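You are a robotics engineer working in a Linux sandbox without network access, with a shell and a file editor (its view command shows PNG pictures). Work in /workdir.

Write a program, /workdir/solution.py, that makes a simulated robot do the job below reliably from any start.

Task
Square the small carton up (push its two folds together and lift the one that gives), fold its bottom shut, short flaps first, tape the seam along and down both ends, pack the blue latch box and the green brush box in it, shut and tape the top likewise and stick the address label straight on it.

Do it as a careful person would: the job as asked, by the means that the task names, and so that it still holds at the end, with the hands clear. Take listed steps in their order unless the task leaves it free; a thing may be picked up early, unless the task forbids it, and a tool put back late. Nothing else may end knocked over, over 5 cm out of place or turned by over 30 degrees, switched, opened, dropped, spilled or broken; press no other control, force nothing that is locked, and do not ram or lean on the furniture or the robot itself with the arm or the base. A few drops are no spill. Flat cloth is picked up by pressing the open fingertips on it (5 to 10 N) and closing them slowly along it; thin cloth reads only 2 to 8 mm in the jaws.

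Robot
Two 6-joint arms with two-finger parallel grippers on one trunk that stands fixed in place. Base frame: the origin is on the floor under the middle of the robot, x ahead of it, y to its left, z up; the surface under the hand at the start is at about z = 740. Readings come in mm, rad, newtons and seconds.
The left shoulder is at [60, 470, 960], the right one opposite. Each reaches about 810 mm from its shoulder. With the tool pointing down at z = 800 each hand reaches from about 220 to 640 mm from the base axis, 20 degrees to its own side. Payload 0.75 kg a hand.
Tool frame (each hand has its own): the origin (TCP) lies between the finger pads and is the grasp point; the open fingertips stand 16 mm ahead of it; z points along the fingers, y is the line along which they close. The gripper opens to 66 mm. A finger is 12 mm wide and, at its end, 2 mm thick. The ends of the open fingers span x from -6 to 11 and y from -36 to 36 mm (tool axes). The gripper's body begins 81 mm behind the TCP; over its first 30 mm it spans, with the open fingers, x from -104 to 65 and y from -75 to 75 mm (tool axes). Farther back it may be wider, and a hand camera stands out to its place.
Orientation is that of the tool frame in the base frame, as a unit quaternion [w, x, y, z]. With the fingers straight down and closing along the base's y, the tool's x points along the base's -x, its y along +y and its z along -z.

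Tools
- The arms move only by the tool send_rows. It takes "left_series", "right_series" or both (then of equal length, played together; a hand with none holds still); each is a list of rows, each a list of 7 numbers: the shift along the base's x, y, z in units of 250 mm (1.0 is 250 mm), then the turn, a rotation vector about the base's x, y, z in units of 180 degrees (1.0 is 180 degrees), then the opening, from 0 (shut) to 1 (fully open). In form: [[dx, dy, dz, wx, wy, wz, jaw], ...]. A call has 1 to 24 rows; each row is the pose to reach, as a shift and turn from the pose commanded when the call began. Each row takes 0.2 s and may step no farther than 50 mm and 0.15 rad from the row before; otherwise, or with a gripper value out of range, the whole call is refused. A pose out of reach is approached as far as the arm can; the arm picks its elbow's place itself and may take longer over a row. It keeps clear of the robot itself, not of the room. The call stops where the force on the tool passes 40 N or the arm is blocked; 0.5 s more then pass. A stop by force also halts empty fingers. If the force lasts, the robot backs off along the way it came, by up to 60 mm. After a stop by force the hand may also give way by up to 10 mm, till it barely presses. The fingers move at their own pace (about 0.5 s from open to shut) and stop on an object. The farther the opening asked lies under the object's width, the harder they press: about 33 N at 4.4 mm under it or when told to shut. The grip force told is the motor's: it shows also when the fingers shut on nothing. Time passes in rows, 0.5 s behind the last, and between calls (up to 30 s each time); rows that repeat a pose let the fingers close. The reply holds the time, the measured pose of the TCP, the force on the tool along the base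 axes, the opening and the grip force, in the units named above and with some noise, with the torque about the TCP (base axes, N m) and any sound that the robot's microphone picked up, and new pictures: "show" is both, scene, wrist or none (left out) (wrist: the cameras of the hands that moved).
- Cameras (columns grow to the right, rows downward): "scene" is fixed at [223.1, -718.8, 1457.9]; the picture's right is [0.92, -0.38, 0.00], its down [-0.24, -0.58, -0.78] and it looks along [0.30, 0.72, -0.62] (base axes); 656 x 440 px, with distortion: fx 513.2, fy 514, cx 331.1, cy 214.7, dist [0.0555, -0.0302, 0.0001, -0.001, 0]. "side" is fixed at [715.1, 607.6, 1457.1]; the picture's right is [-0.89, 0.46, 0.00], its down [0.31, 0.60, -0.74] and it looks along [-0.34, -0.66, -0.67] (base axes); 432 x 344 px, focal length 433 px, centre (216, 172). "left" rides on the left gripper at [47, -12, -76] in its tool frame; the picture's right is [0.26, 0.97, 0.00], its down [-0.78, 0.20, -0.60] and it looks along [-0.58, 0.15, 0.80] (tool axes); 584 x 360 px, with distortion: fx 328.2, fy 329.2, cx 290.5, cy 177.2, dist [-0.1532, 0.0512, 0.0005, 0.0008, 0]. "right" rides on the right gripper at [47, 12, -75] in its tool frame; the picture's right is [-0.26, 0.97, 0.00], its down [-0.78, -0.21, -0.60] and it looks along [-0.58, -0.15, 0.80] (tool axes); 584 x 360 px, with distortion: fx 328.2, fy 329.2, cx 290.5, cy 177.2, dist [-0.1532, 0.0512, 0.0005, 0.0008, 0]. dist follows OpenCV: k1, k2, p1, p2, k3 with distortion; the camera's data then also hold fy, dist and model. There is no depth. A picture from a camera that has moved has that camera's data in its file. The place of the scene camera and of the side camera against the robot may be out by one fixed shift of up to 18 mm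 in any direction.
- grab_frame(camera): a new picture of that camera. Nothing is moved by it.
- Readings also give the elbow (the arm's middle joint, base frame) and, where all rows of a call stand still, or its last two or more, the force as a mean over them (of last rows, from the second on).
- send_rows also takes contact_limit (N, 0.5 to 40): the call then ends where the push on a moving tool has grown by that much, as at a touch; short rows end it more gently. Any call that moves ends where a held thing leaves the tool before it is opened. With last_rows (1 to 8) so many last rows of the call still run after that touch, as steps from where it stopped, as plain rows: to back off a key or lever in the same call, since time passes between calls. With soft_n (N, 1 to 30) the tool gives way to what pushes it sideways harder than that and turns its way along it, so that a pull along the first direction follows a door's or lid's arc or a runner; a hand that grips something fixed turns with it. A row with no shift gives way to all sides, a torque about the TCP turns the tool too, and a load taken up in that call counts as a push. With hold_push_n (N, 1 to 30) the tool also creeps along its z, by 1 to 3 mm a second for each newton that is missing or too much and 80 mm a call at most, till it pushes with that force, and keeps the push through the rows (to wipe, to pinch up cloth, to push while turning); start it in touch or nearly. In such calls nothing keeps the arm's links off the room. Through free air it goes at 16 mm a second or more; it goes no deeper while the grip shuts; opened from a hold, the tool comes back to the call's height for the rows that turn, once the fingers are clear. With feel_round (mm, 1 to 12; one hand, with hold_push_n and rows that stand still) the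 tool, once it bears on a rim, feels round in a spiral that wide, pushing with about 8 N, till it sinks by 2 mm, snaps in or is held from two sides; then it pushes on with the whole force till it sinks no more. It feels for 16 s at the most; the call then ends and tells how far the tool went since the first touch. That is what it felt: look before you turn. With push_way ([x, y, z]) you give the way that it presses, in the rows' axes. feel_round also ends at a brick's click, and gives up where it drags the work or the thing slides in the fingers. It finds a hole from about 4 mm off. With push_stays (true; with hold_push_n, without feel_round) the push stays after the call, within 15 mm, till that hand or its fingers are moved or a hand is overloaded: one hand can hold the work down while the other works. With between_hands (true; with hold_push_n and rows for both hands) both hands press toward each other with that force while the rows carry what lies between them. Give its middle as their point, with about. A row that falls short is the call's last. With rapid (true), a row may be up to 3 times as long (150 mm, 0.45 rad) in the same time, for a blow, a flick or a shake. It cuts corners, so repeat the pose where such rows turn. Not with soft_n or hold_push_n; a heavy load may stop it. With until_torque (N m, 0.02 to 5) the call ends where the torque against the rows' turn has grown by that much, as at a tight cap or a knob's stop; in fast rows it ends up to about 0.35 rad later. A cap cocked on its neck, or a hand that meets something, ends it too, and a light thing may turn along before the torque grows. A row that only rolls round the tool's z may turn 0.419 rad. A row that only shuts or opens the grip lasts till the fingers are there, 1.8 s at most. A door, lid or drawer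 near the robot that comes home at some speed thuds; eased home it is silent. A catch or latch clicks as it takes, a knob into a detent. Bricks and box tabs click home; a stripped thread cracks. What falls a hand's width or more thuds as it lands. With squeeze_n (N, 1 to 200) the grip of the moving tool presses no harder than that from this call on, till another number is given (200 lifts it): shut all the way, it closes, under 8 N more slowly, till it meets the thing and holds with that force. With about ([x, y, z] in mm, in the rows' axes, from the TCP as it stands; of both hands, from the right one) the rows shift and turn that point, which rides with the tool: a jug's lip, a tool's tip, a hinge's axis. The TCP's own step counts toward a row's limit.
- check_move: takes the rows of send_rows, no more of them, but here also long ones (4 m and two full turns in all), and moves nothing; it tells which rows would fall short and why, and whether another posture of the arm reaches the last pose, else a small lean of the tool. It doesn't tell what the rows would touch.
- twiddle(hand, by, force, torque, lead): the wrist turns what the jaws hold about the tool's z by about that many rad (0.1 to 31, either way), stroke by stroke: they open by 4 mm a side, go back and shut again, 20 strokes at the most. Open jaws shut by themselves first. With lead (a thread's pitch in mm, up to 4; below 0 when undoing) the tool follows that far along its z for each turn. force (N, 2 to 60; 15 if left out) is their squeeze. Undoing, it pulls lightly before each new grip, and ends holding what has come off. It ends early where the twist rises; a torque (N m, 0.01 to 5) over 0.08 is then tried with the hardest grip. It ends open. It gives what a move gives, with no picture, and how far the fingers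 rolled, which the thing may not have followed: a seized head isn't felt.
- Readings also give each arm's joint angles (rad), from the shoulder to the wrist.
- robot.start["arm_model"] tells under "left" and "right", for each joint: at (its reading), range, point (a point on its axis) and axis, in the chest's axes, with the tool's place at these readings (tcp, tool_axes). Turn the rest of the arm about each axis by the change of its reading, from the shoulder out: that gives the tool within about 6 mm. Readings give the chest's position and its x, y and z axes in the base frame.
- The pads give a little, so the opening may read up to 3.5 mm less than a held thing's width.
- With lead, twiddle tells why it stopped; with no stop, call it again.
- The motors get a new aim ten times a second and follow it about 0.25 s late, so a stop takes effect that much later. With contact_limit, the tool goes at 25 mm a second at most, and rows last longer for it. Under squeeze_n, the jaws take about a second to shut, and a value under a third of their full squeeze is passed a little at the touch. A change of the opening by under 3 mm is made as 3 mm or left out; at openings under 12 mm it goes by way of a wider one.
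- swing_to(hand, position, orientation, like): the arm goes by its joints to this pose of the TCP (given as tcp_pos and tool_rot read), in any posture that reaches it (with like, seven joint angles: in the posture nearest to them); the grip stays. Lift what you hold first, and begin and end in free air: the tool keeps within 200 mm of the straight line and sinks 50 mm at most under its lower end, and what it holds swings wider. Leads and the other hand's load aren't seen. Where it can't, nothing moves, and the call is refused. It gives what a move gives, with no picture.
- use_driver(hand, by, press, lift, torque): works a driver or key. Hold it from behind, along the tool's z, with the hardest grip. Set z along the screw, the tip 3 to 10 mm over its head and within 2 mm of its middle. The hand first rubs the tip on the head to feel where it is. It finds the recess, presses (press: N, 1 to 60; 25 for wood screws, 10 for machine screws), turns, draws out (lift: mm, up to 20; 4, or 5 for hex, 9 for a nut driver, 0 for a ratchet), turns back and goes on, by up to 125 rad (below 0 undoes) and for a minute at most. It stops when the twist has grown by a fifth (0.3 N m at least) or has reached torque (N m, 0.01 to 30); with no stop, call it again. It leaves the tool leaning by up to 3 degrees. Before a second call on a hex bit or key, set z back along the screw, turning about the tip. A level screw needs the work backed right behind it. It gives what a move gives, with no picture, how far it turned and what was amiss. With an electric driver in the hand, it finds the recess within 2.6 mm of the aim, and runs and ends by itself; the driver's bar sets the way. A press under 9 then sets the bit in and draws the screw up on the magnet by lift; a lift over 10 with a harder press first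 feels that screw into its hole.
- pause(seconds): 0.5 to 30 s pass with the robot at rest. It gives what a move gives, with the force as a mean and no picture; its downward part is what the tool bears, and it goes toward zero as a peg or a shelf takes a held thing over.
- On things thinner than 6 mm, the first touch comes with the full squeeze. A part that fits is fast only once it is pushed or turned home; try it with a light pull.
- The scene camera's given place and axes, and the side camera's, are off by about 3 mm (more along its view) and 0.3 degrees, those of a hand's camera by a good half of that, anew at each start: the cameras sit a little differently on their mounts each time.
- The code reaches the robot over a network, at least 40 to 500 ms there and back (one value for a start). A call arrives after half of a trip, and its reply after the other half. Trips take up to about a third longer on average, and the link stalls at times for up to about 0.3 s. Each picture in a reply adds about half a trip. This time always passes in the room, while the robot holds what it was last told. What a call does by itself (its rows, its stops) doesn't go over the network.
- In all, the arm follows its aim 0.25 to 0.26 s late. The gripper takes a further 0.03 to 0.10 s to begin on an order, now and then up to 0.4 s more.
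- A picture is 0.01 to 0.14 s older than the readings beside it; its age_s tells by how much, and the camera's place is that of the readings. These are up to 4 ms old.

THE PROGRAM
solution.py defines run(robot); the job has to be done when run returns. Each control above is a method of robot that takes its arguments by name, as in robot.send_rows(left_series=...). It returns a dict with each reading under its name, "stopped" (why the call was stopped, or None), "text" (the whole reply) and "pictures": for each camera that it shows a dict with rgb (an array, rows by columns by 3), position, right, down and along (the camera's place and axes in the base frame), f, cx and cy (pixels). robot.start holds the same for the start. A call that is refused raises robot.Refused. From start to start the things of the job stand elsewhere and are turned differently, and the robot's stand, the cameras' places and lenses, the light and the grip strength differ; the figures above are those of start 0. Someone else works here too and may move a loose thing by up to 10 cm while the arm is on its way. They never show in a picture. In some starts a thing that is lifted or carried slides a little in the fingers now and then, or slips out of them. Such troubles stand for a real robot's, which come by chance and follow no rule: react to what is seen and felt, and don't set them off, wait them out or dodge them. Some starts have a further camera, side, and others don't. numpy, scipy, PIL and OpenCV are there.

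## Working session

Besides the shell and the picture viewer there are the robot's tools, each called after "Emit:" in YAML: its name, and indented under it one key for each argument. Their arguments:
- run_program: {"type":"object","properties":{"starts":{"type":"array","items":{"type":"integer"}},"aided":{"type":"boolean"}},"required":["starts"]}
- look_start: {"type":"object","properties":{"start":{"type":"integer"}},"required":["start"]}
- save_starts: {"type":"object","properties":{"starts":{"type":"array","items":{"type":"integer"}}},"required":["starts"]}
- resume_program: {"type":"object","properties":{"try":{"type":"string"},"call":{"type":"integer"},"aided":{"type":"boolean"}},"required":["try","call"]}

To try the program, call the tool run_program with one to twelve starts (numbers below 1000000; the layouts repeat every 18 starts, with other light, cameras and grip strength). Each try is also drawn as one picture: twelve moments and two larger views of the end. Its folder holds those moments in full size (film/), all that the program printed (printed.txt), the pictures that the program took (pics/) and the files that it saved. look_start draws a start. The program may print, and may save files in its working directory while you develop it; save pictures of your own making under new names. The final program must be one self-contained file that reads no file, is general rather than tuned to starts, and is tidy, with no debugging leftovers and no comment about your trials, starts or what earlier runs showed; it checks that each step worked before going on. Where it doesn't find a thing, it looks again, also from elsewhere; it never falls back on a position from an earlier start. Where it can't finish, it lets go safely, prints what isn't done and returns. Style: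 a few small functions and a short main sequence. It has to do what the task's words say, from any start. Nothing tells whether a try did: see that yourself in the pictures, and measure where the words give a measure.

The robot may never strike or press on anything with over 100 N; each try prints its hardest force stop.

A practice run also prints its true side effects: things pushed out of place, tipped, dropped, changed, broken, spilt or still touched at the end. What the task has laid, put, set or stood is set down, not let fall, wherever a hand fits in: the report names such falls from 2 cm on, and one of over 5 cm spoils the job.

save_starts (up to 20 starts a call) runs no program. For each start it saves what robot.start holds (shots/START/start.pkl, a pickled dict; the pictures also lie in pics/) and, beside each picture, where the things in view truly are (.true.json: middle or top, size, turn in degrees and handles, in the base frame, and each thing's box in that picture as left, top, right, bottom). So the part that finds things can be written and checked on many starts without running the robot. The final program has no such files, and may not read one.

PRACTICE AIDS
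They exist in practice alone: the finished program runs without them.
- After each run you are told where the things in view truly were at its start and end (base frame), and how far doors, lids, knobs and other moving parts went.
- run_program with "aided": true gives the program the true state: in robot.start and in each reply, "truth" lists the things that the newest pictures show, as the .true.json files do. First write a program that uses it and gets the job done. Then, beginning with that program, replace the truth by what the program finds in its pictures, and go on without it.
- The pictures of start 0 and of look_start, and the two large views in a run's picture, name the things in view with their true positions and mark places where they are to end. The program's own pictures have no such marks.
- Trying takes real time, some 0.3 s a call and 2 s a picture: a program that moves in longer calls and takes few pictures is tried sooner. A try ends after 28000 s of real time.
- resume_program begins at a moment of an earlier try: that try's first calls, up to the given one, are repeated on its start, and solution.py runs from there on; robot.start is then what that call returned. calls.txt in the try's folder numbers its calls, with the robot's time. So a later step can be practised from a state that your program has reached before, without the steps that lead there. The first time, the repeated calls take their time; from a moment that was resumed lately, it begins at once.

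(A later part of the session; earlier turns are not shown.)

```bash
cd /workdir; cat src/b_sight.py
```

```text
# ---------------------------------------------------------------- the things' shapes

LONG, WIDE, FLAP, BOARD = 220., 150., 76., 3.5
HINGE = (50.7, 46.7)                     # of the long and of the short flaps, from the carton's middle
ON_FLAPS, ON_BOTTOM = TABLE + 126.3, TABLE + 52.3    # height of the middle of a standing carton
CUBE = grid((0, 1), (0, 1), (0, 1))
EDGES = np.array([(a, a | bit) for a in range(8) for bit in (1, 2, 4) if not a & bit])


def slab(corner, *sides):
    return corner + CUBE @ np.array(sides)


def cuboid(x, y, z):
    return slab(vec(x[0], y[0], z[0]), (x[1] - x[0]) * X, (y[1] - y[0]) * Y, (z[1] - z[0]) * Z)


def panels(corner_angle, bends, under):
    """Walls and flaps round the carton's middle, long and short in turn; the upper flaps have bends of their own."""
    side = WIDE * flat(corner_angle)
    corners = [-LONG / 2 * X - side / 2, LONG / 2 * X - side / 2, LONG / 2 * X + side / 2, -LONG / 2 * X + side / 2]
    for i, (a, b) in enumerate(zip(corners, corners[1:] + corners[:1])):
        along, half = unit(b - a), HINGE[i % 2]
        out = np.cross(along, Z)
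        yield slab(a - half * Z, b - a, 2 * half * Z, BOARD * out)
        for up, bend in ((Z, bends[i]), (-Z, under)):
            c, s, _ = flat(bend)
            yield slab(a + 3 * along + half * up, b - a - 6 * along, FLAP * (c * up - s * out), BOARD * (c * out + s * up))


def lying(corner_angle):
    """The carton on its front wall, round the middle of that wall; its length points to the fold that rises."""
    solids = np.array(list(panels(corner_angle, (0, 0, 0, 0), 0))) + WIDE / 2 * flat(corner_angle)
    return solids[..., [0, 2, 1]] + (TABLE + BOARD) * Z


def standing(level):
    def shape(corner_angle=90, *bends):
        return np.array(list(panels(corner_angle, bends or (0, 0, 0, 0), 0 if level == ON_FLAPS else 90))) + level * Z
    return shape


def plain(length, width, low, high):
    return lambda: cuboid((-length / 2, length / 2), (-width / 2, width / 2), (low, high))[None]


def tape_gun():
    """Handle and roll, round the roller; the length points from the handle to the roller."""
    roll = [cuboid((-53, 53), (-10.5, 10.5), (745, 793)) @ rot(Z, a) + vec(-104, 59, 0) for a in np.arange(8) * 22.5]
    return np.array(roll + [cuboid((-295, -172), (23, 43), (754, 784))])


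def leaflet():
    return slab(vec(-210, -96, TABLE), 420 * X, vec(0, 135, 265), Y)[None]


def placed(solids, x, y, heading):
    return solids @ rz(math.radians(heading)).T + vec(x, y, 0)


def made(kind, place, angles=()):
    """A thing of a kind at an x, y and heading; the angles are the further numbers of its shape."""
    return Thing((*place[:2], kind.level), place[2], np.ptp(kind.shape(*angles), axis=(0, 1)) / 2, kind, angles)


def solids_of(thing):
    return placed(thing.kind.shape(*thing.angles), *thing.place)


def bounds(thing):
    solids = thing.kind.shape(*thing.angles)
    return Thing(placed(solids.min(axis=(0, 1)) + thing.half, *thing.place), thing.heading, thing.half)


CARTON = 'carton'
Kind = collections.namedtuple('Kind', 'name colours shape level distance')
BLUE = Kind('blue box', 'blue/table tan', plain(95, 50, TABLE, TABLE + 40), TABLE + 20, 240)
GREEN = Kind('green box', 'green/table tan', plain(85, 45, TABLE, TABLE + 32), TABLE + 16, 240)
LABEL = Kind('label', 'white/table grey tan', plain(114, 76, 814.6, 815), 815, 240)
GUN = Kind('tape gun', 'yellow orange/table', tape_gun, TABLE + 29, 340)
LEAFLET = Kind('leaflet', 'white/table grey', leaflet, TABLE, 450)
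LYING = Kind(CARTON, 'tan/table', lying, TABLE + BOARD, 430)
INVERTED = Kind(CARTON, 'tan orange/table grey', standing(ON_FLAPS), ON_FLAPS, 400)
UPRIGHT = Kind(CARTON, 'tan orange/table grey', standing(ON_BOTTOM), ON_BOTTOM, 400)


# ---------------------------------------------------------------- pictures

COLOURS = {'table': (-0.27, 0.13), 'grey': (-0.08, -0.03), 'tan': (0.11, -0.25), 'blue': (-0.62, 0.48),
           'green': (-0.65, -0.33), 'yellow': (0.16, -0.95), 'orange': (0.33, -0.7)}    # log(R/G), log(B/G)
SIZE, FOCAL = (680, 420), 328.
FINGER = np.vstack([grid((-6, 11), (0, 2), [TIP]), grid((-36, 30), (0, 30), [-72])])


class View:
    """A picture of a hand's camera, undistorted and sorted by colour."""

    def __init__(self, arm, picture):
        R = axes_of(picture) @ arm.lens[1].T
        self.arm, self.askew = arm, np.zeros(6)
        self.q = inverse(arm.hand, (picture['position'] - R @ arm.lens[0], R), arm.q)
        self.aim()
        own = np.array([[picture['f'], 0, picture['cx']], [0, picture['fy'], picture['cy']], [0, 0, 1]])
        new = np.array([[FOCAL, 0, SIZE[0] / 2], [0, FOCAL, SIZE[1] / 2], [0, 0, 1]])
        maps = cv2.initUndistortRectifyMap(own, vec(*picture['dist']), None, new, SIZE, cv2.CV_32FC1)
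        smooth = cv2.GaussianBlur(np.float32(picture['rgb']) + 8, (0, 0), 0.8)
        rgb = cv2.remap(smooth, *maps, cv2.INTER_LINEAR, borderValue=(np.nan,) * 3)
        p, R = forward(arm.hand, self.q + arm.offset)
        fingers = self.draw([p + (FINGER + arm.gap / 2 * Y) * (1, side, 1) @ R.T for side in (1, -1)])
        self.free = np.isfinite(rgb[..., 0]) & (cv2.dilate(fingers, np.ones((11, 11))) == 0)
        self.rgb = np.nan_to_num(rgb, nan=8)
        tint = np.log(self.rgb[..., ::2] / self.rgb[..., 1:2])
        table = self.free & (np.linalg.norm(tint - COLOURS['table'], axis=2) < 0.15) & (self.rgb[..., 1] > 55)
        self.bright = self.rgb[..., 1] / np.percentile(self.rgb[table if table.sum() > 5000 else self.free][:, 1], 70)
        if table.sum() > 5000:
            tint -= np.median(tint[table], axis=0) - COLOURS['table']
        kind = np.argmin([np.linalg.norm(tint - c, axis=2) for c in COLOURS.values()], axis=0)
        self.shows = {name: self.free & (kind == i) for i, name in enumerate(COLOURS)}
        self.shows['white'] = self.shows['grey'] & (self.bright > 0.85)
        self.shows['grey'] &= ~self.shows['white'] & (self.rgb[..., 1] > 24)
        for name in ('blue', 'green'):
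            self.fill(name)

    def fill(self, colour):
        """Gives the stickers and print on a box the colour of the box."""
        mask = np.zeros(SIZE[::-1], np.uint8)
        for contour in cv2.findContours(np.uint8(self.shows[colour]), cv2.RETR_EXTERNAL, cv2.CHAIN_APPROX_SIMPLE)[0]:
            if cv2.contourArea(contour) > 100:
                cv2.fillConvexPoly(mask, cv2.convexHull(contour), 1)
        for name in ('table', 'grey', 'white', 'tan'):
            self.shows[name] &= mask == 0
        self.shows[colour] |= self.free & (mask > 0)

    def aim(self):
        """Works out where the camera truly was."""
        p, R = forward(self.arm.hand, self.q + self.arm.offset)
        askew = self.arm.askew + self.askew
        self.place, self.axes = p + R @ (self.arm.lens[0] + askew[:3]), R @ self.arm.lens[1] @ turn(askew[3:])

    def project(self, points):
        local = (points - self.place) @ self.axes
        return FOCAL * local[..., :2] / np.maximum(local[..., 2:], 10) + np.divide(SIZE, 2)

    def draw(self, solids):
        mask = np.zeros(SIZE[::-1], np.uint8)
        for corners in self.project(np.array(solids)):
            cv2.fillConvexPoly(mask, cv2.convexHull(np.int32(np.round(corners * 8))), 1, shift=3)
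        return mask

    def evidence(self, colours):
        """For colours given as 'own/background': 1 where the picture shows the former, -1 for the latter, else 0."""
        own, background = (sum(self.shows[c] for c in part.split()) for part in colours.split('/'))
        return np.float32(own - background)

    def edges(self, solids, evidence, reach):
        """Points of the solids' outline (as corners and weights), its normals and where the picture shows it."""
        corners = solids.reshape(-1, 3)
        ends = (8 * np.arange(len(solids))[:, None, None] + EDGES).reshape(-1, 2)
        counts = (np.linalg.norm(corners[ends[:, 0]] - corners[ends[:, 1]], axis=1) / 7).astype(int)
        share = np.concatenate([(np.arange(n) + 0.5) / n for n in counts if n])[:, None]
        ends = np.repeat(ends, counts, axis=0)
        a, b = corners[ends[:, 0]], corners[ends[:, 1]]
        pixels = self.project(a + share * (b - a))
        normals = (self.project(a + (share + 0.01) * (b - a)) - pixels)[:, ::-1] * (1, -1)
        normals /= np.linalg.norm(normals, axis=1, keepdims=True) + 1e-9
        mask = self.draw(solids)
        normals *= (sample(mask, pixels - 1.8 * normals) - sample(mask, pixels + 1.8 * normals))[:, None]
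        on = np.flatnonzero(normals.any(axis=1))
        run = np.arange(-reach - 5, reach + 5.1, 0.5)
        total = np.cumsum(sample(evidence, pixels[on, None] + run[:, None] * normals[on, None], 1), axis=1)
        step = (2 * total[:, 10:-10] - total[:, :-20] - total[:, 20:]) / 10
        best = (step - 0.2 * np.abs(run[10:-10]) / reach).argmax(axis=1) if len(on) else on
        found = step[np.arange(len(on)), best] > 1.4
        on, out = on[found], run[10 + best[found], None] + 0.25
        return ends[on], share[on], normals[on], pixels[on] + out * normals[on]

    def misfit(self, solids, edges):
        ends, share, normals, seen = edges
        a, b = solids.reshape(-1, 3)[ends.T]
        return ((self.project(a + share * (b - a)) - seen) * normals).sum(axis=1)


def sample(image, pixels, order=0):
    return map_coordinates(image, [pixels[..., 1], pixels[..., 0]], order=order, output=np.float32)


def fit(views, colours, shape, guess, spread, reaches=(25, 12, 6)):
    """The numbers, near the guess, with which shape lies on the edges in the pictures."""
    evidence, x = [view.evidence(colours) for view in views], np.zeros(len(guess))
    for reach in reaches:
        solids = shape(guess + x * spread)
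        edges = [view.edges(solids, e, reach) for view, e in zip(views, evidence)]

        def residuals(x):
            solids = shape(guess + x * spread)
            r = np.concatenate([view.misfit(solids, e) for view, e in zip(views, edges)]) / (reach / 4)
            return np.r_[np.sign(r) * np.sqrt(np.log1p(r * r)) * 0.7, x]

        x = least_squares(residuals, x, max_nfev=8).x
    shape(guess + x * spread)
    return guess + x * spread


def hunt(views, colours, solids, xs, ys, headings):
    """The place on a grid at which the solids' points fall on their colours and those round them do not."""
    middles = solids.mean(axis=1, keepdims=True)
    inner = (0.55 * solids[:, None] + 0.35 * solids[:, :, None] + 0.1 * middles[:, None]).reshape(-1, 3)
    inner = inner[np.random.default_rng(0).permutation(len(inner))[:120]]
    low, high = solids.min(axis=(0, 1)), solids.max(axis=(0, 1))
    rim = np.array([low + (high - low) * (a, b, 1) + (2 * a - 1, 2 * b - 1, 0) * vec(20, 20, 0)
                    for a, b in grid(*[np.linspace(0, 1, 5)] * 2) if a in (0, 1) or b in (0, 1)])
    places, scores = grid(xs, ys, [0])[:, None], np.zeros((len(headings), len(xs) * len(ys)))
    for view in views:
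        evidence = view.evidence(colours)
        for score, heading in zip(scores, headings):
            inside, outside = (sample(evidence, view.project(places + placed(p, 0, 0, heading))) for p in (inner, rim))
            score += inside.mean(axis=1) - np.maximum(outside, 0).mean(axis=1)
    h, i = np.unravel_index(scores.argmax(), scores.shape)
    return vec(*places[i, 0, :2], headings[h])


def agreement(views, colours, solids):
    """How well the pictures show the solids (1 at best), and how many mm of their outline they confirm."""
    inside, confirmed = [], 0
    for view in views:
        evidence = view.evidence(colours)
        inside.append(evidence[view.draw(solids) > 0])
        confirmed += 7 * (np.abs(view.misfit(solids, view.edges(solids, evidence, 4))) < 2.5).sum()
    inside = np.concatenate(inside)
    return inside.sum() / (np.abs(inside).sum() + 200), confirmed


def table_edges(views):
    """Where the table begins in front of the robot, and where it ends on the left."""
    def edge(run, points):
        votes = 0
        for view in views:
            lit = view.shows['table'] & (view.bright > 0.3) | view.shows['tan']
            votes = votes + sample(2. * lit - view.free, view.project(points)).reshape(len(run), -1).sum(axis=1)
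        return run[np.cumsum(votes - 0.01).argmax()]

    xs, ys = np.arange(400, 150, -4), np.arange(100, 600, 4)
    front = edge(xs, grid(xs, range(-300, 200, 10), [TABLE]))
    return front, edge(ys, grid(ys, range(front + 20, 640, 10), [TABLE])[:, [1, 0, 2]])
```

```bash
cd /workdir; cat src/c_look.py src/d_plan.py
```

```text
# ---------------------------------------------------------------- finding things

def look_poses(b, hand, target, distance, leans, sides):
    """Free poses from which a hand's camera has the target above and between the fingers."""
    lens, axes = b.arm[hand].lens
    sight = frame(axes @ vec(0, -0.15, 1), axes[:, 1])
    for lean, side, roll in grid(leans, sides, range(0, 360, 30)):
        ray = tilt(bearing(target - SHOULDER[hand]) + side, lean, roll)
        pose = tip(target - distance * ray[:, 2], ray @ sight.T, lens)
        if b.room(hand, pose) > 25 and inverse(hand, pose)[2] < 2.45:
            yield pose


def snap(b, hand):
    return View(b.arm[hand], b.robot.grab_frame(camera=hand)['pictures'][hand])


def look(b, hands, target, distance, lean=0, side=0):
    """Pictures of a place; a hand that cannot look as steeply as asked looks more aslant."""
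    goals = {}
    for hand, more in itertools.product(hands, (0, 15, 30, 45)):
        if hand not in goals:
            poses = list(look_poses(b, hand, target, distance + more, [lean + more], [side, side - 30, side + 30]))
            if poses:
                goals[hand] = min(poses, key=lambda p: np.abs(inverse(hand, p) - b.arm[hand].aim) @ (3, 3, 3, 1, 1, 0.7))
    if goals:
        b.travel(goals, {h: 1 for h in goals})
    return [snap(b, h) for h in goals]


def note(b, thing):
    """Enters a thing as found, and among the obstacles."""
    b.found[thing.kind.name] = thing
    if thing.kind is LEAFLET:
        b.things.update({f'leaflet {i}': thing.block((0, 22 * i, 44 + 88 * i), (210, 97 - 22 * i, 44)) for i in range(3)})
    elif thing.kind is LABEL:
        b.things.update(label=bounds(thing), feeder=thing.block((26, 0, -38), (60, 61, 38)))
    else:
        b.things[thing.kind.name] = bounds(thing)
    return thing


def match(views, guess):
    """The thing as the pictures show it near a guess, and whether they bear it out."""
    kind, n = guess.kind, len(guess.angles)
    x = fit(views, kind.colours, lambda x: placed(kind.shape(*x[3:]), *x[:3]),
            np.r_[guess.place, guess.angles], vec(15, 15, 8, 8, 15, 15, 15, 15)[:3 + n])
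    thing = made(kind, x[:3], x[3:])
    inside, outline = agreement(views, kind.colours, solids_of(thing))
    return thing, inside > (0.85 if kind.name == CARTON else 0.65) and outline > (500 if kind.name == CARTON else 130)


def recognise(views, guess):
    """As match, but if the thing is not where it was thought to be, it is sought round that place."""
    thing, seen = match(views, guess)
    if not seen:
        near, turns = np.arange(-150, 151, 10), np.arange(-42, 43, 7) * (2 if guess.kind in (BLUE, GREEN) else 1)
        place = hunt(views, guess.kind.colours, guess.kind.shape(*guess.angles), *map(np.add, guess.place, (near, near, turns)))
        thing, seen = match(views, guess.to(place))
    return thing, seen


def locate(b, hands, guess):
    """Looks for a thing near a guess, from elsewhere too if need be."""
    target = vec(*bounds(note(b, guess)).centre[:2], guess.centre[2])
    for farther, lean, side in ((0, 0, 0), (80, 15, 40), (140, 15, -40)):
        views = look(b, hands, target, guess.kind.distance + farther, lean + 30 * (len(hands) - 1), side)
        thing, seen = recognise(views, guess) if views else (guess, False)
        if seen:
            return note(b, thing)
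    raise Failed(f'the {guess.kind.name} is not to be seen as it should be')


def approach(b, hand, thing, hover, jaw=1):
    """Brings a hand to its pose over a thing and makes sure that the thing still lies there; if not, it follows."""
    for _ in range(4):
        b.travel({hand: hover(thing)}, {hand: jaw})
        b.trim(hand)
        views = [snap(b, hand)]
        shown, seen = match(views, thing)
        if seen and np.abs(shown.place - thing.place).max() < 6:
            return note(b, shown)
        if not seen and agreement(views, thing.kind.colours, solids_of(thing))[0] > 0.9:
            return thing
        shown, seen = recognise(views, thing)
        b.shift({hand: 60 * Z})
        thing = locate(b, [hand], shown if seen else thing)
    raise Failed(f'the {thing.kind.name} does not stay where it is seen')


def calibration_views(b, hand, carton):
    """Pictures of the flat carton from postures as unlike as can be."""
    spots = ((75, 0, 400), (75 - 150 * SIDE[hand], 90, 260), (75 - 150 * SIDE[hand], -90, 280))
    poses = [p for a, c, far in spots for p in look_poses(b, hand, carton.at(a, c), far, (0, 20, 35), (-60, 0, 60))]
    if len(poses) < 20:
        poses += look_poses(b, hand, carton.at(*spots[1][:2]), 420, (40, 50), (-60, 0, 60))
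    check(poses, 'the carton lies too far off')
    joints = np.array([inverse(hand, p) for p in poses]) * (2, 2, 2, 1, 1.5, 0.7)
    picks, views = [np.linalg.norm(joints - joints.mean(axis=0), axis=1).argmin()], []
    while len(picks) < 7:
        picks.append(np.linalg.norm(joints[:, None] - joints[picks], axis=2).min(axis=1).argmax())
    while picks:
        picks.sort(key=lambda i: -np.abs(inverse(hand, poses[i]) - b.arm[hand].aim).max())
        b.travel({hand: poses[picks.pop()]})
        views.append(snap(b, hand))
    b.home(hand)
    return views


def calibrate(b, views, guess):
    """Finds the flat carton together with how far each joint's reading and each camera's mount are off."""
    solids, arms = lying(2), list(b.arm.values())

    def shape(x):
        for arm, (offset, askew) in zip(arms, x[3:].reshape(2, 2, 6)):
            arm.aim, arm.offset, arm.askew = arm.aim + offset - arm.offset, offset, askew
        for view in views:
            view.aim()
        return placed(solids, *x[:3])

    errors = np.r_[np.radians([1, 0.6, 0.6, 2.5, 2.5, 2.5]), [1.2] * 3, np.radians([0.17] * 3)]
    x = fit(views, LYING.colours, shape, np.r_[guess, np.zeros(24)], np.r_[40, 40, 10, errors, errors], (50, 30, 15, 8, 5))
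    shown = [agreement([view], LYING.colours, shape(x)) for view in views]
    good = [view.arm.hand for view, (inside, outline) in zip(views, shown) if inside > 0.95 and outline > 250]
    check(min(map(good.count, HANDS)) >= 5 and len(good) >= 0.85 * sum(outline > 250 for _, outline in shown),
          'the flat carton is not to be seen clearly')
    return made(LYING, x, [2])


def sweep(b):
    """Pictures of the whole table, each time from a little elsewhere."""
    views, lean = [], 10 * (b.tries % 3)
    for hand, spots in (('right', ((480, -560), (420, -220))), ('left', ((450, 200), (300, 230), (380, -20)))):
        for spot in spots:
            views += look(b, [hand], vec(*spot, TABLE), 450, lean)
        b.home(hand)
    return views


def survey(b):
    """Calibrates the arms on the flat carton and finds everything on the table."""
    b.things.update(near=Thing((450, 0, 778), 0, (250, 900, 38)), far=Thing((900, 0, 870), 0, (270, 900, 140)))
    b.home(*HANDS)
    views = sweep(b)
    place = hunt(views, LYING.colours, lying(2), np.arange(220, 640, 15), np.arange(-380, 130, 15), np.arange(-139, -40, 7))
    for hand in HANDS:
        views += calibration_views(b, hand, made(LYING, place, [2]))
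    note(b, calibrate(b, views, place))
    b.front, b.edge = table_edges(views)
    for kind, *ranges in ((BLUE, (200, 720), (-250, 480), (0, 180)), (GREEN, (200, 720), (-250, 480), (0, 180)),
                          (LABEL, (350, 740), (-180, 400), (-60, 61)), (GUN, (420, 880), (-880, -340), (-40, 61)),
                          (LEAFLET, (640, 960), (-520, 100), (-120, -59))):
        thing, seen = match(views, made(kind, hunt(views, kind.colours, kind.shape(), *(np.arange(*r, 12) for r in ranges))))
        note(b, thing if seen or kind is LEAFLET else locate(b, ['right' if kind is GUN else 'left'], thing))
    del b.things['near'], b.things['far']
# ---------------------------------------------------------------- the hands' poses at the work
# A standing carton points its length to the left hand's end; the left hand also has the side that lies across.

FOLD_FINGER, TOP_FINGER = vec(2.5, -33, TIP), vec(2.5, 33, TIP)
TOP = HINGE[0] + BOARD                                   # the shut flaps' face, from the carton's middle
GRIP = vec(-193, 31, -11), rot(Y, -52) @ frame(-Z, -Y)   # the hand on the hanging tape gun, in the gun's axes
GUN_MASS, GUN_WEIGHT, GUN_FLEX = vec(-115, 48, 0), 4.5, math.radians(4.2) / 1000
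SPLAY = 69                                               # how far the long flaps are bent outward
SEATS = {BLUE: 35, GREEN: -35}                           # across the carton; the short flaps swing past the boxes' ends


def stop_pose(carton, out=0., up=0.):
    """The left fingertips on the table, against the flat carton's left fold."""
    return tip(carton.at(-LONG / 2 - 2 - out, 0, up - BOARD), tilt(carton.heading, 40, -90))


def fold_pose(carton, angle, out=0., up=0., lean=15):
    """A right finger in the groove of the fold that rises."""
    c, s, _ = flat(angle)
    return tip(carton.at(LONG / 2 + WIDE * c + out, 0, WIDE * s + up), tilt(carton.heading + 180, lean, 90), FOLD_FINGER)


def bend_pose(carton, angle, along, up=0.):
    """The other finger on the wall that has become the top, with the first one lifted out of the groove."""
    return tip(carton.at(along, 0, WIDE * flat(angle)[1] + BOARD + up), tilt(carton.heading + 180, -3, 90), TOP_FINGER)


def pinch_pose(carton, out=0., up=0.):
    """The right hand, level, on the upper bottom flap of the lying carton."""
    c, s, _ = flat(carton.angles[0])
    return carton.at(WIDE * c, 58 + out, WIDE * s + BOARD / 2 + up), frame(-carton.across, -Z)


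def hang_pose(carton, up=0.):
    """The same grip on the standing carton."""
    return carton.at(0, -(WIDE + BOARD) / 2, 58 + up), frame(-Z, carton.across)


def carry_pose(carton, up=0.):
    return tip(carton.at(0, -(WIDE + BOARD) / 2, HINGE[0] + 30 + up), frame(-Z, -carton.across))


def splay_pose(carton, hand, bend, up=0.):
    """Pinching a long flap that is bent outward."""
    s = SIDE[hand]
    pose = tip(carton.at(35 * s, s * (WIDE + BOARD) / 2, HINGE[0] + 44 + up), leaning(s * carton.along, 22, carton.across))
    return swung(pose, carton.at(0, s * WIDE / 2, HINGE[0]), rot(s * carton.along, bend))


def hold_pose(carton, up=0., skew=0.):
    """The left hand on its short flap, whose wall may stand askew."""
    pose = tip(carton.at(LONG / 2 + 3, 0, HINGE[1] + 42 + up), leaning(carton.along, 5 + up / 5, -carton.along))
    return swung(pose, carton.at(LONG / 2), rot(Z, skew))


def crease_pose(carton, hand, inside, up, gap=SPAN):
    """Astride an end wall, the inner fingertip so far inside it and over the short flap's hinge."""
    out = SIDE[hand] * carton.along
    return tip(carton.at(SIDE[hand] * (LONG / 2 - inside), 0, HINGE[1] + up), leaning(out, 8, -out), vec(2.5, gap / 2, TIP))


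def push_pose(carton, hand, bend, radius=55.):
    """Shut fingertips on the outside of a long flap."""
    s = SIDE[hand]
    point = carton.at(0, s * WIDE / 2, HINGE[0]) + rot(-s * carton.along, bend) @ (radius * Z + 5 * s * carton.across)
    return tip(point, tilt(carton.heading + 45 + 90 * s, 45, 180))


def roof_pose(carton, up=0.):
    """The left hand astride the seam, holding both long flaps down."""
    return tip(carton.at(10, 0, TOP + up), tilt(carton.heading + 180, 40, 180))


def side_pose(carton, up=0., out=0.):
    """The left hand holding the carton down beside the seam."""
    return tip(carton.at(10, 60 + out, TOP + up), tilt(carton.heading + 120, 42))


def rest_pose(gun, up=0., ahead=0.):
    """The right hand on the handle of the lying tape gun."""
    return gun.at(ahead - 190, -31, up - 2), leaning(-gun.along, 10, gun.across)


def tape_pose(carton, along, up, pitch, force=np.zeros(3)):
    """The gun's roller in line with the seam, its handle at a pitch; the grip gives under the force and the weight."""
    axes = np.column_stack([-carton.along, Z, -carton.across]) @ rz(-math.radians(pitch))
    torque = np.cross(-axes @ GRIP[0], force) + np.cross(axes @ (GUN_MASS - GRIP[0]), GUN_WEIGHT * Z)
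    return carton.at(along, 0, TOP + up) + axes @ GRIP[0], turn(GUN_FLEX * (torque @ axes[:, 2]) * axes[:, 2]) @ axes @ GRIP[1]


def clamp_pose(carton, hand, level, roll, lean, out=0., yaw=0.):
    """Open jaws astride one of two opposite upright edges, rolled about the diagonal between them."""
    s, bisector = SIDE[hand], unit(carton.along + carton.across)
    corner = carton.at(LONG / 2 + BOARD, WIDE / 2 + BOARD) - carton.centre
    middle = vec(*carton.centre[:2], level)
    pose = tip(middle + s * (corner + (out - 33) * bisector), leaning(s * bisector, 90 - lean, s * np.cross(Z, bisector)))
    return swung(pose, middle, rot(Z, yaw) @ rot(corner, -roll))


def box_pose(box, lean=12., up=0., cant=0.):
    """The left hand on a box, its body leaned along the box; cant tips both across, about the box's lower edge."""
    pose = tip(box.at(0, 0, 18 - box.half[2]), leaning(box.along, lean, box.across))
    return moved(swung(pose, box.at(0, np.sign(cant) * box.half[1], -box.half[2]), rot(box.along, cant)), up * Z)


def seat(carton, kind):
    """A box in its place in the carton, and the cant that keeps the hand off the wall."""
    box = Thing(carton.at(0, SEATS[kind], kind.level + 7 - carton.centre[2]), carton.heading, made(kind, (0, 0, 0)).half, kind)
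    return box, -12 * np.sign(SEATS[kind])


def label_pose(point, heading, pitch):
    """Pinching the label's end, with a finger above it and one below."""
    return tip(point, leaning(-flat(heading), 90 - pitch, Z))


def peel_pose(label, pitch, along, up):
    return label_pose(label.at(along + 17 - label.half[0], 0, up), label.heading, pitch)


def lay_pose(carton, hand, along, up):
    s = SIDE[hand]
    return label_pose(carton.at(s * along, 35 * s, TOP + up), carton.heading + 90 + 90 * s, 22)


def dab_pose(carton, hand, along, up=0.):
    """The other hand's fingertips on the label that a hand lays."""
    s = SIDE[hand]
    return tip(carton.at(s * along, 35 * s, TOP + up), tilt(carton.heading + (-60 if s > 0 else 150), 30))


# ---------------------------------------------------------------- where to work

def best(options, margins, enough):
    """The first option with margins of at least enough, or else the one whose least margin is largest."""
    choice, top = None, -np.inf
    for option in options:
        least = enough
        for margin in margins(option):
            least = min(least, margin)
            if least <= top:
                break
        else:
            choice, top = option, least
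            if top >= enough:
                break
    return choice, top


def around(thing, offsets):
    """A thing at places round its own, the nearest first."""
    return (thing.to(thing.place + d) for d in sorted(offsets, key=lambda d: np.linalg.norm(d * (1, 1, 2))))


def bent(carton, *angles):
    return made(carton.kind, carton.place, angles)


def squaring_poses(carton):
    squared = Thing(carton.centre, carton.heading, angles=[90])
    yield from (('left', stop_pose(carton, out, up), 0) for out, up in ((0, 0), (15, 0), (20, 90)))
    yield from (('right', fold_pose(carton, angle, 12), SPAN) for angle in (2, 45, 90))
    yield 'right', bend_pose(carton, 135, -40), SPAN
    yield from (('right', pinch_pose(squared, *p), SPAN) for p in ((0, 0), (100, 22)))


def splaying_poses(carton):
    return ((hand, splay_pose(carton, hand, *p), 0) for hand in HANDS for p in ((0, 52), (SPLAY, 0)))


def closing_poses(carton):
    for hand in HANDS:
        yield from ((hand, crease_pose(carton, hand, *p), SPAN) for p in ((-22, 95), (46, 0), (36, -38)))
        yield from ((hand, push_pose(carton, hand, *p), 0) for p in ((-68, 95), (0, 55), (100, 50)))
    yield from (('left', pose, SPAN) for pose in (roof_pose(carton), roof_pose(carton, 85), side_pose(carton), hold_pose(carton, 60)))
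    yield from (('right', tape_pose(carton, *p), 22) for p in ((-150, -55, 110), (-95, 16, 98), (138, 10, 33), (160, -50, 58)))


def turning_poses(carton):
    for hand in HANDS:
        yield from ((hand, clamp_pose(carton, hand, *p), SPAN)
                    for p in ((844, 0, 30, 45), (955, 0, 10), (955, 90, 0), (955, 180, -10), (816, 180, -35, 50, -10)))


def packing_poses(carton):
    for kind in SEATS:
        box, cant = seat(carton, kind)
        yield from (('left', box_pose(box, 12, up, cant), SPAN) for up in (0, 185))
    yield from splaying_poses(carton)


def labelling_poses(carton, hand):
    yield from ((hand, lay_pose(carton, hand, *p), 10) for p in ((25, 65), (39, 7), (150, 60)))
    yield from ((OTHER[hand], dab_pose(carton, hand, along), 0) for along in (-40, 48))


def working_poses(carton, hand):
    return itertools.chain(closing_poses(carton), closing_poses(upright(carton)), turning_poses(carton),
                           splaying_poses(carton), labelling_poses(upright(carton), hand))


def upright(carton):
    return Thing((*carton.centre[:2], ON_BOTTOM), carton.heading, carton.half, UPRIGHT, carton.angles)


def footprint(carton):
    """Points round where a standing carton is worked on and turned."""
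    return np.array([vec(*carton.centre[:2], z) + 140 * flat(a) for a in range(0, 360, 10) for z in (760, 810)])


def swept(carton):
    """Points of a lying carton, flat and bent over."""
    places = grid(range(-215, 261, 25), range(-127, 128, 23))
    return np.array([carton.at(a, c, max(0, -0.85 * (a + LONG / 2))) for a, c in places])


LOOSE = (CARTON, BLUE.name, GREEN.name)


def plan_work(b):
    """Where the carton is best shut and taped, and where packed."""
    def margins(carton, poses, inset):
        yield carton.centre[0] - b.front - inset
        yield b.clearance(footprint(carton), LOOSE)
        yield from (b.room(hand, pose, gap, LOOSE + (GUN.name,)) for hand, pose, gap in poses)

    hand, _ = plan_label(b, b.found[LABEL.name])
    offsets = grid(range(-90, 91, 10), range(-120, 121, 10), range(-14, 15, 7))
    work, _ = best(around(made(INVERTED, (370, -65, 137), [90]), offsets), lambda c: margins(c, working_poses(c, hand), 80), 10)
    packing, _ = best(around(upright(work), offsets[offsets[:, 2] == 0]), lambda c: margins(c, packing_poses(c), 70), 20)
    return work, packing


def squaring_margins(b, carton):
    yield carton.at(75)[0] - b.front - 60
    yield b.clearance(swept(carton), LOOSE) - 5
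    yield from (b.room(hand, pose, gap, LOOSE) for hand, pose, gap in squaring_poses(carton))


def plan_squaring(b, carton):
    """The nearest place at which both hands can square the carton up, and the least margin there."""
    offsets = grid(range(-240, 141, 12), range(-120, 241, 12), [0])
    return best(around(carton, offsets), lambda place: squaring_margins(b, place), 15)


def plan_grip(b, box):
    """The box headed to the end toward which the hand leans, and how far it leans."""
    options = [(box.to(box.place + (0, 0, flip)), lean) for lean in (12, 0, -12, 24, -24, 36, -36, 45) for flip in (0, 180)]
    return best(options, lambda o: (b.room('left', box_pose(*o, up), SPAN, [box.kind.name]) for up in (0, 60)), 12)[0]


def parking_margins(b, spot, lean, traffic):
    corners, own = spot.points(5), [CARTON, spot.kind.name]
    yield min(corners[:, 0].min() - b.front, b.edge - corners[:, 1].max()) + 12
    yield b.clearance(corners, own)
    yield spot.distance(traffic)
    yield from (b.room('left', box_pose(spot, *p), SPAN, own) for p in ((12, 0), (12, 120), (lean, 0)))


def plan_parking(b, box, lean, traffic):
    """The nearest place for a box that is out of the way and from which it can be packed."""
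    spots = grid(range(b.front + 25, 640, 15), range(-40, b.edge - 20, 15), range(0, 360, 30)) - box.place
    spots[:, 2] = nearest(spots[:, 2], 0, 360)
    return best(around(box, spots), lambda spot: parking_margins(b, spot, lean, traffic), 25)[0]


def plan_label(b, label):
    """The hand that takes the label, and its pitch."""
    options = [(hand, pitch) for hand in HANDS for pitch in (55, 62, 48)]
    return best(options, lambda o: (b.room(o[0], peel_pose(label, o[1], *p), 46, [LABEL.name, 'feeder']) for p in ((0, 0), (20, 130))), 8)[0]
```

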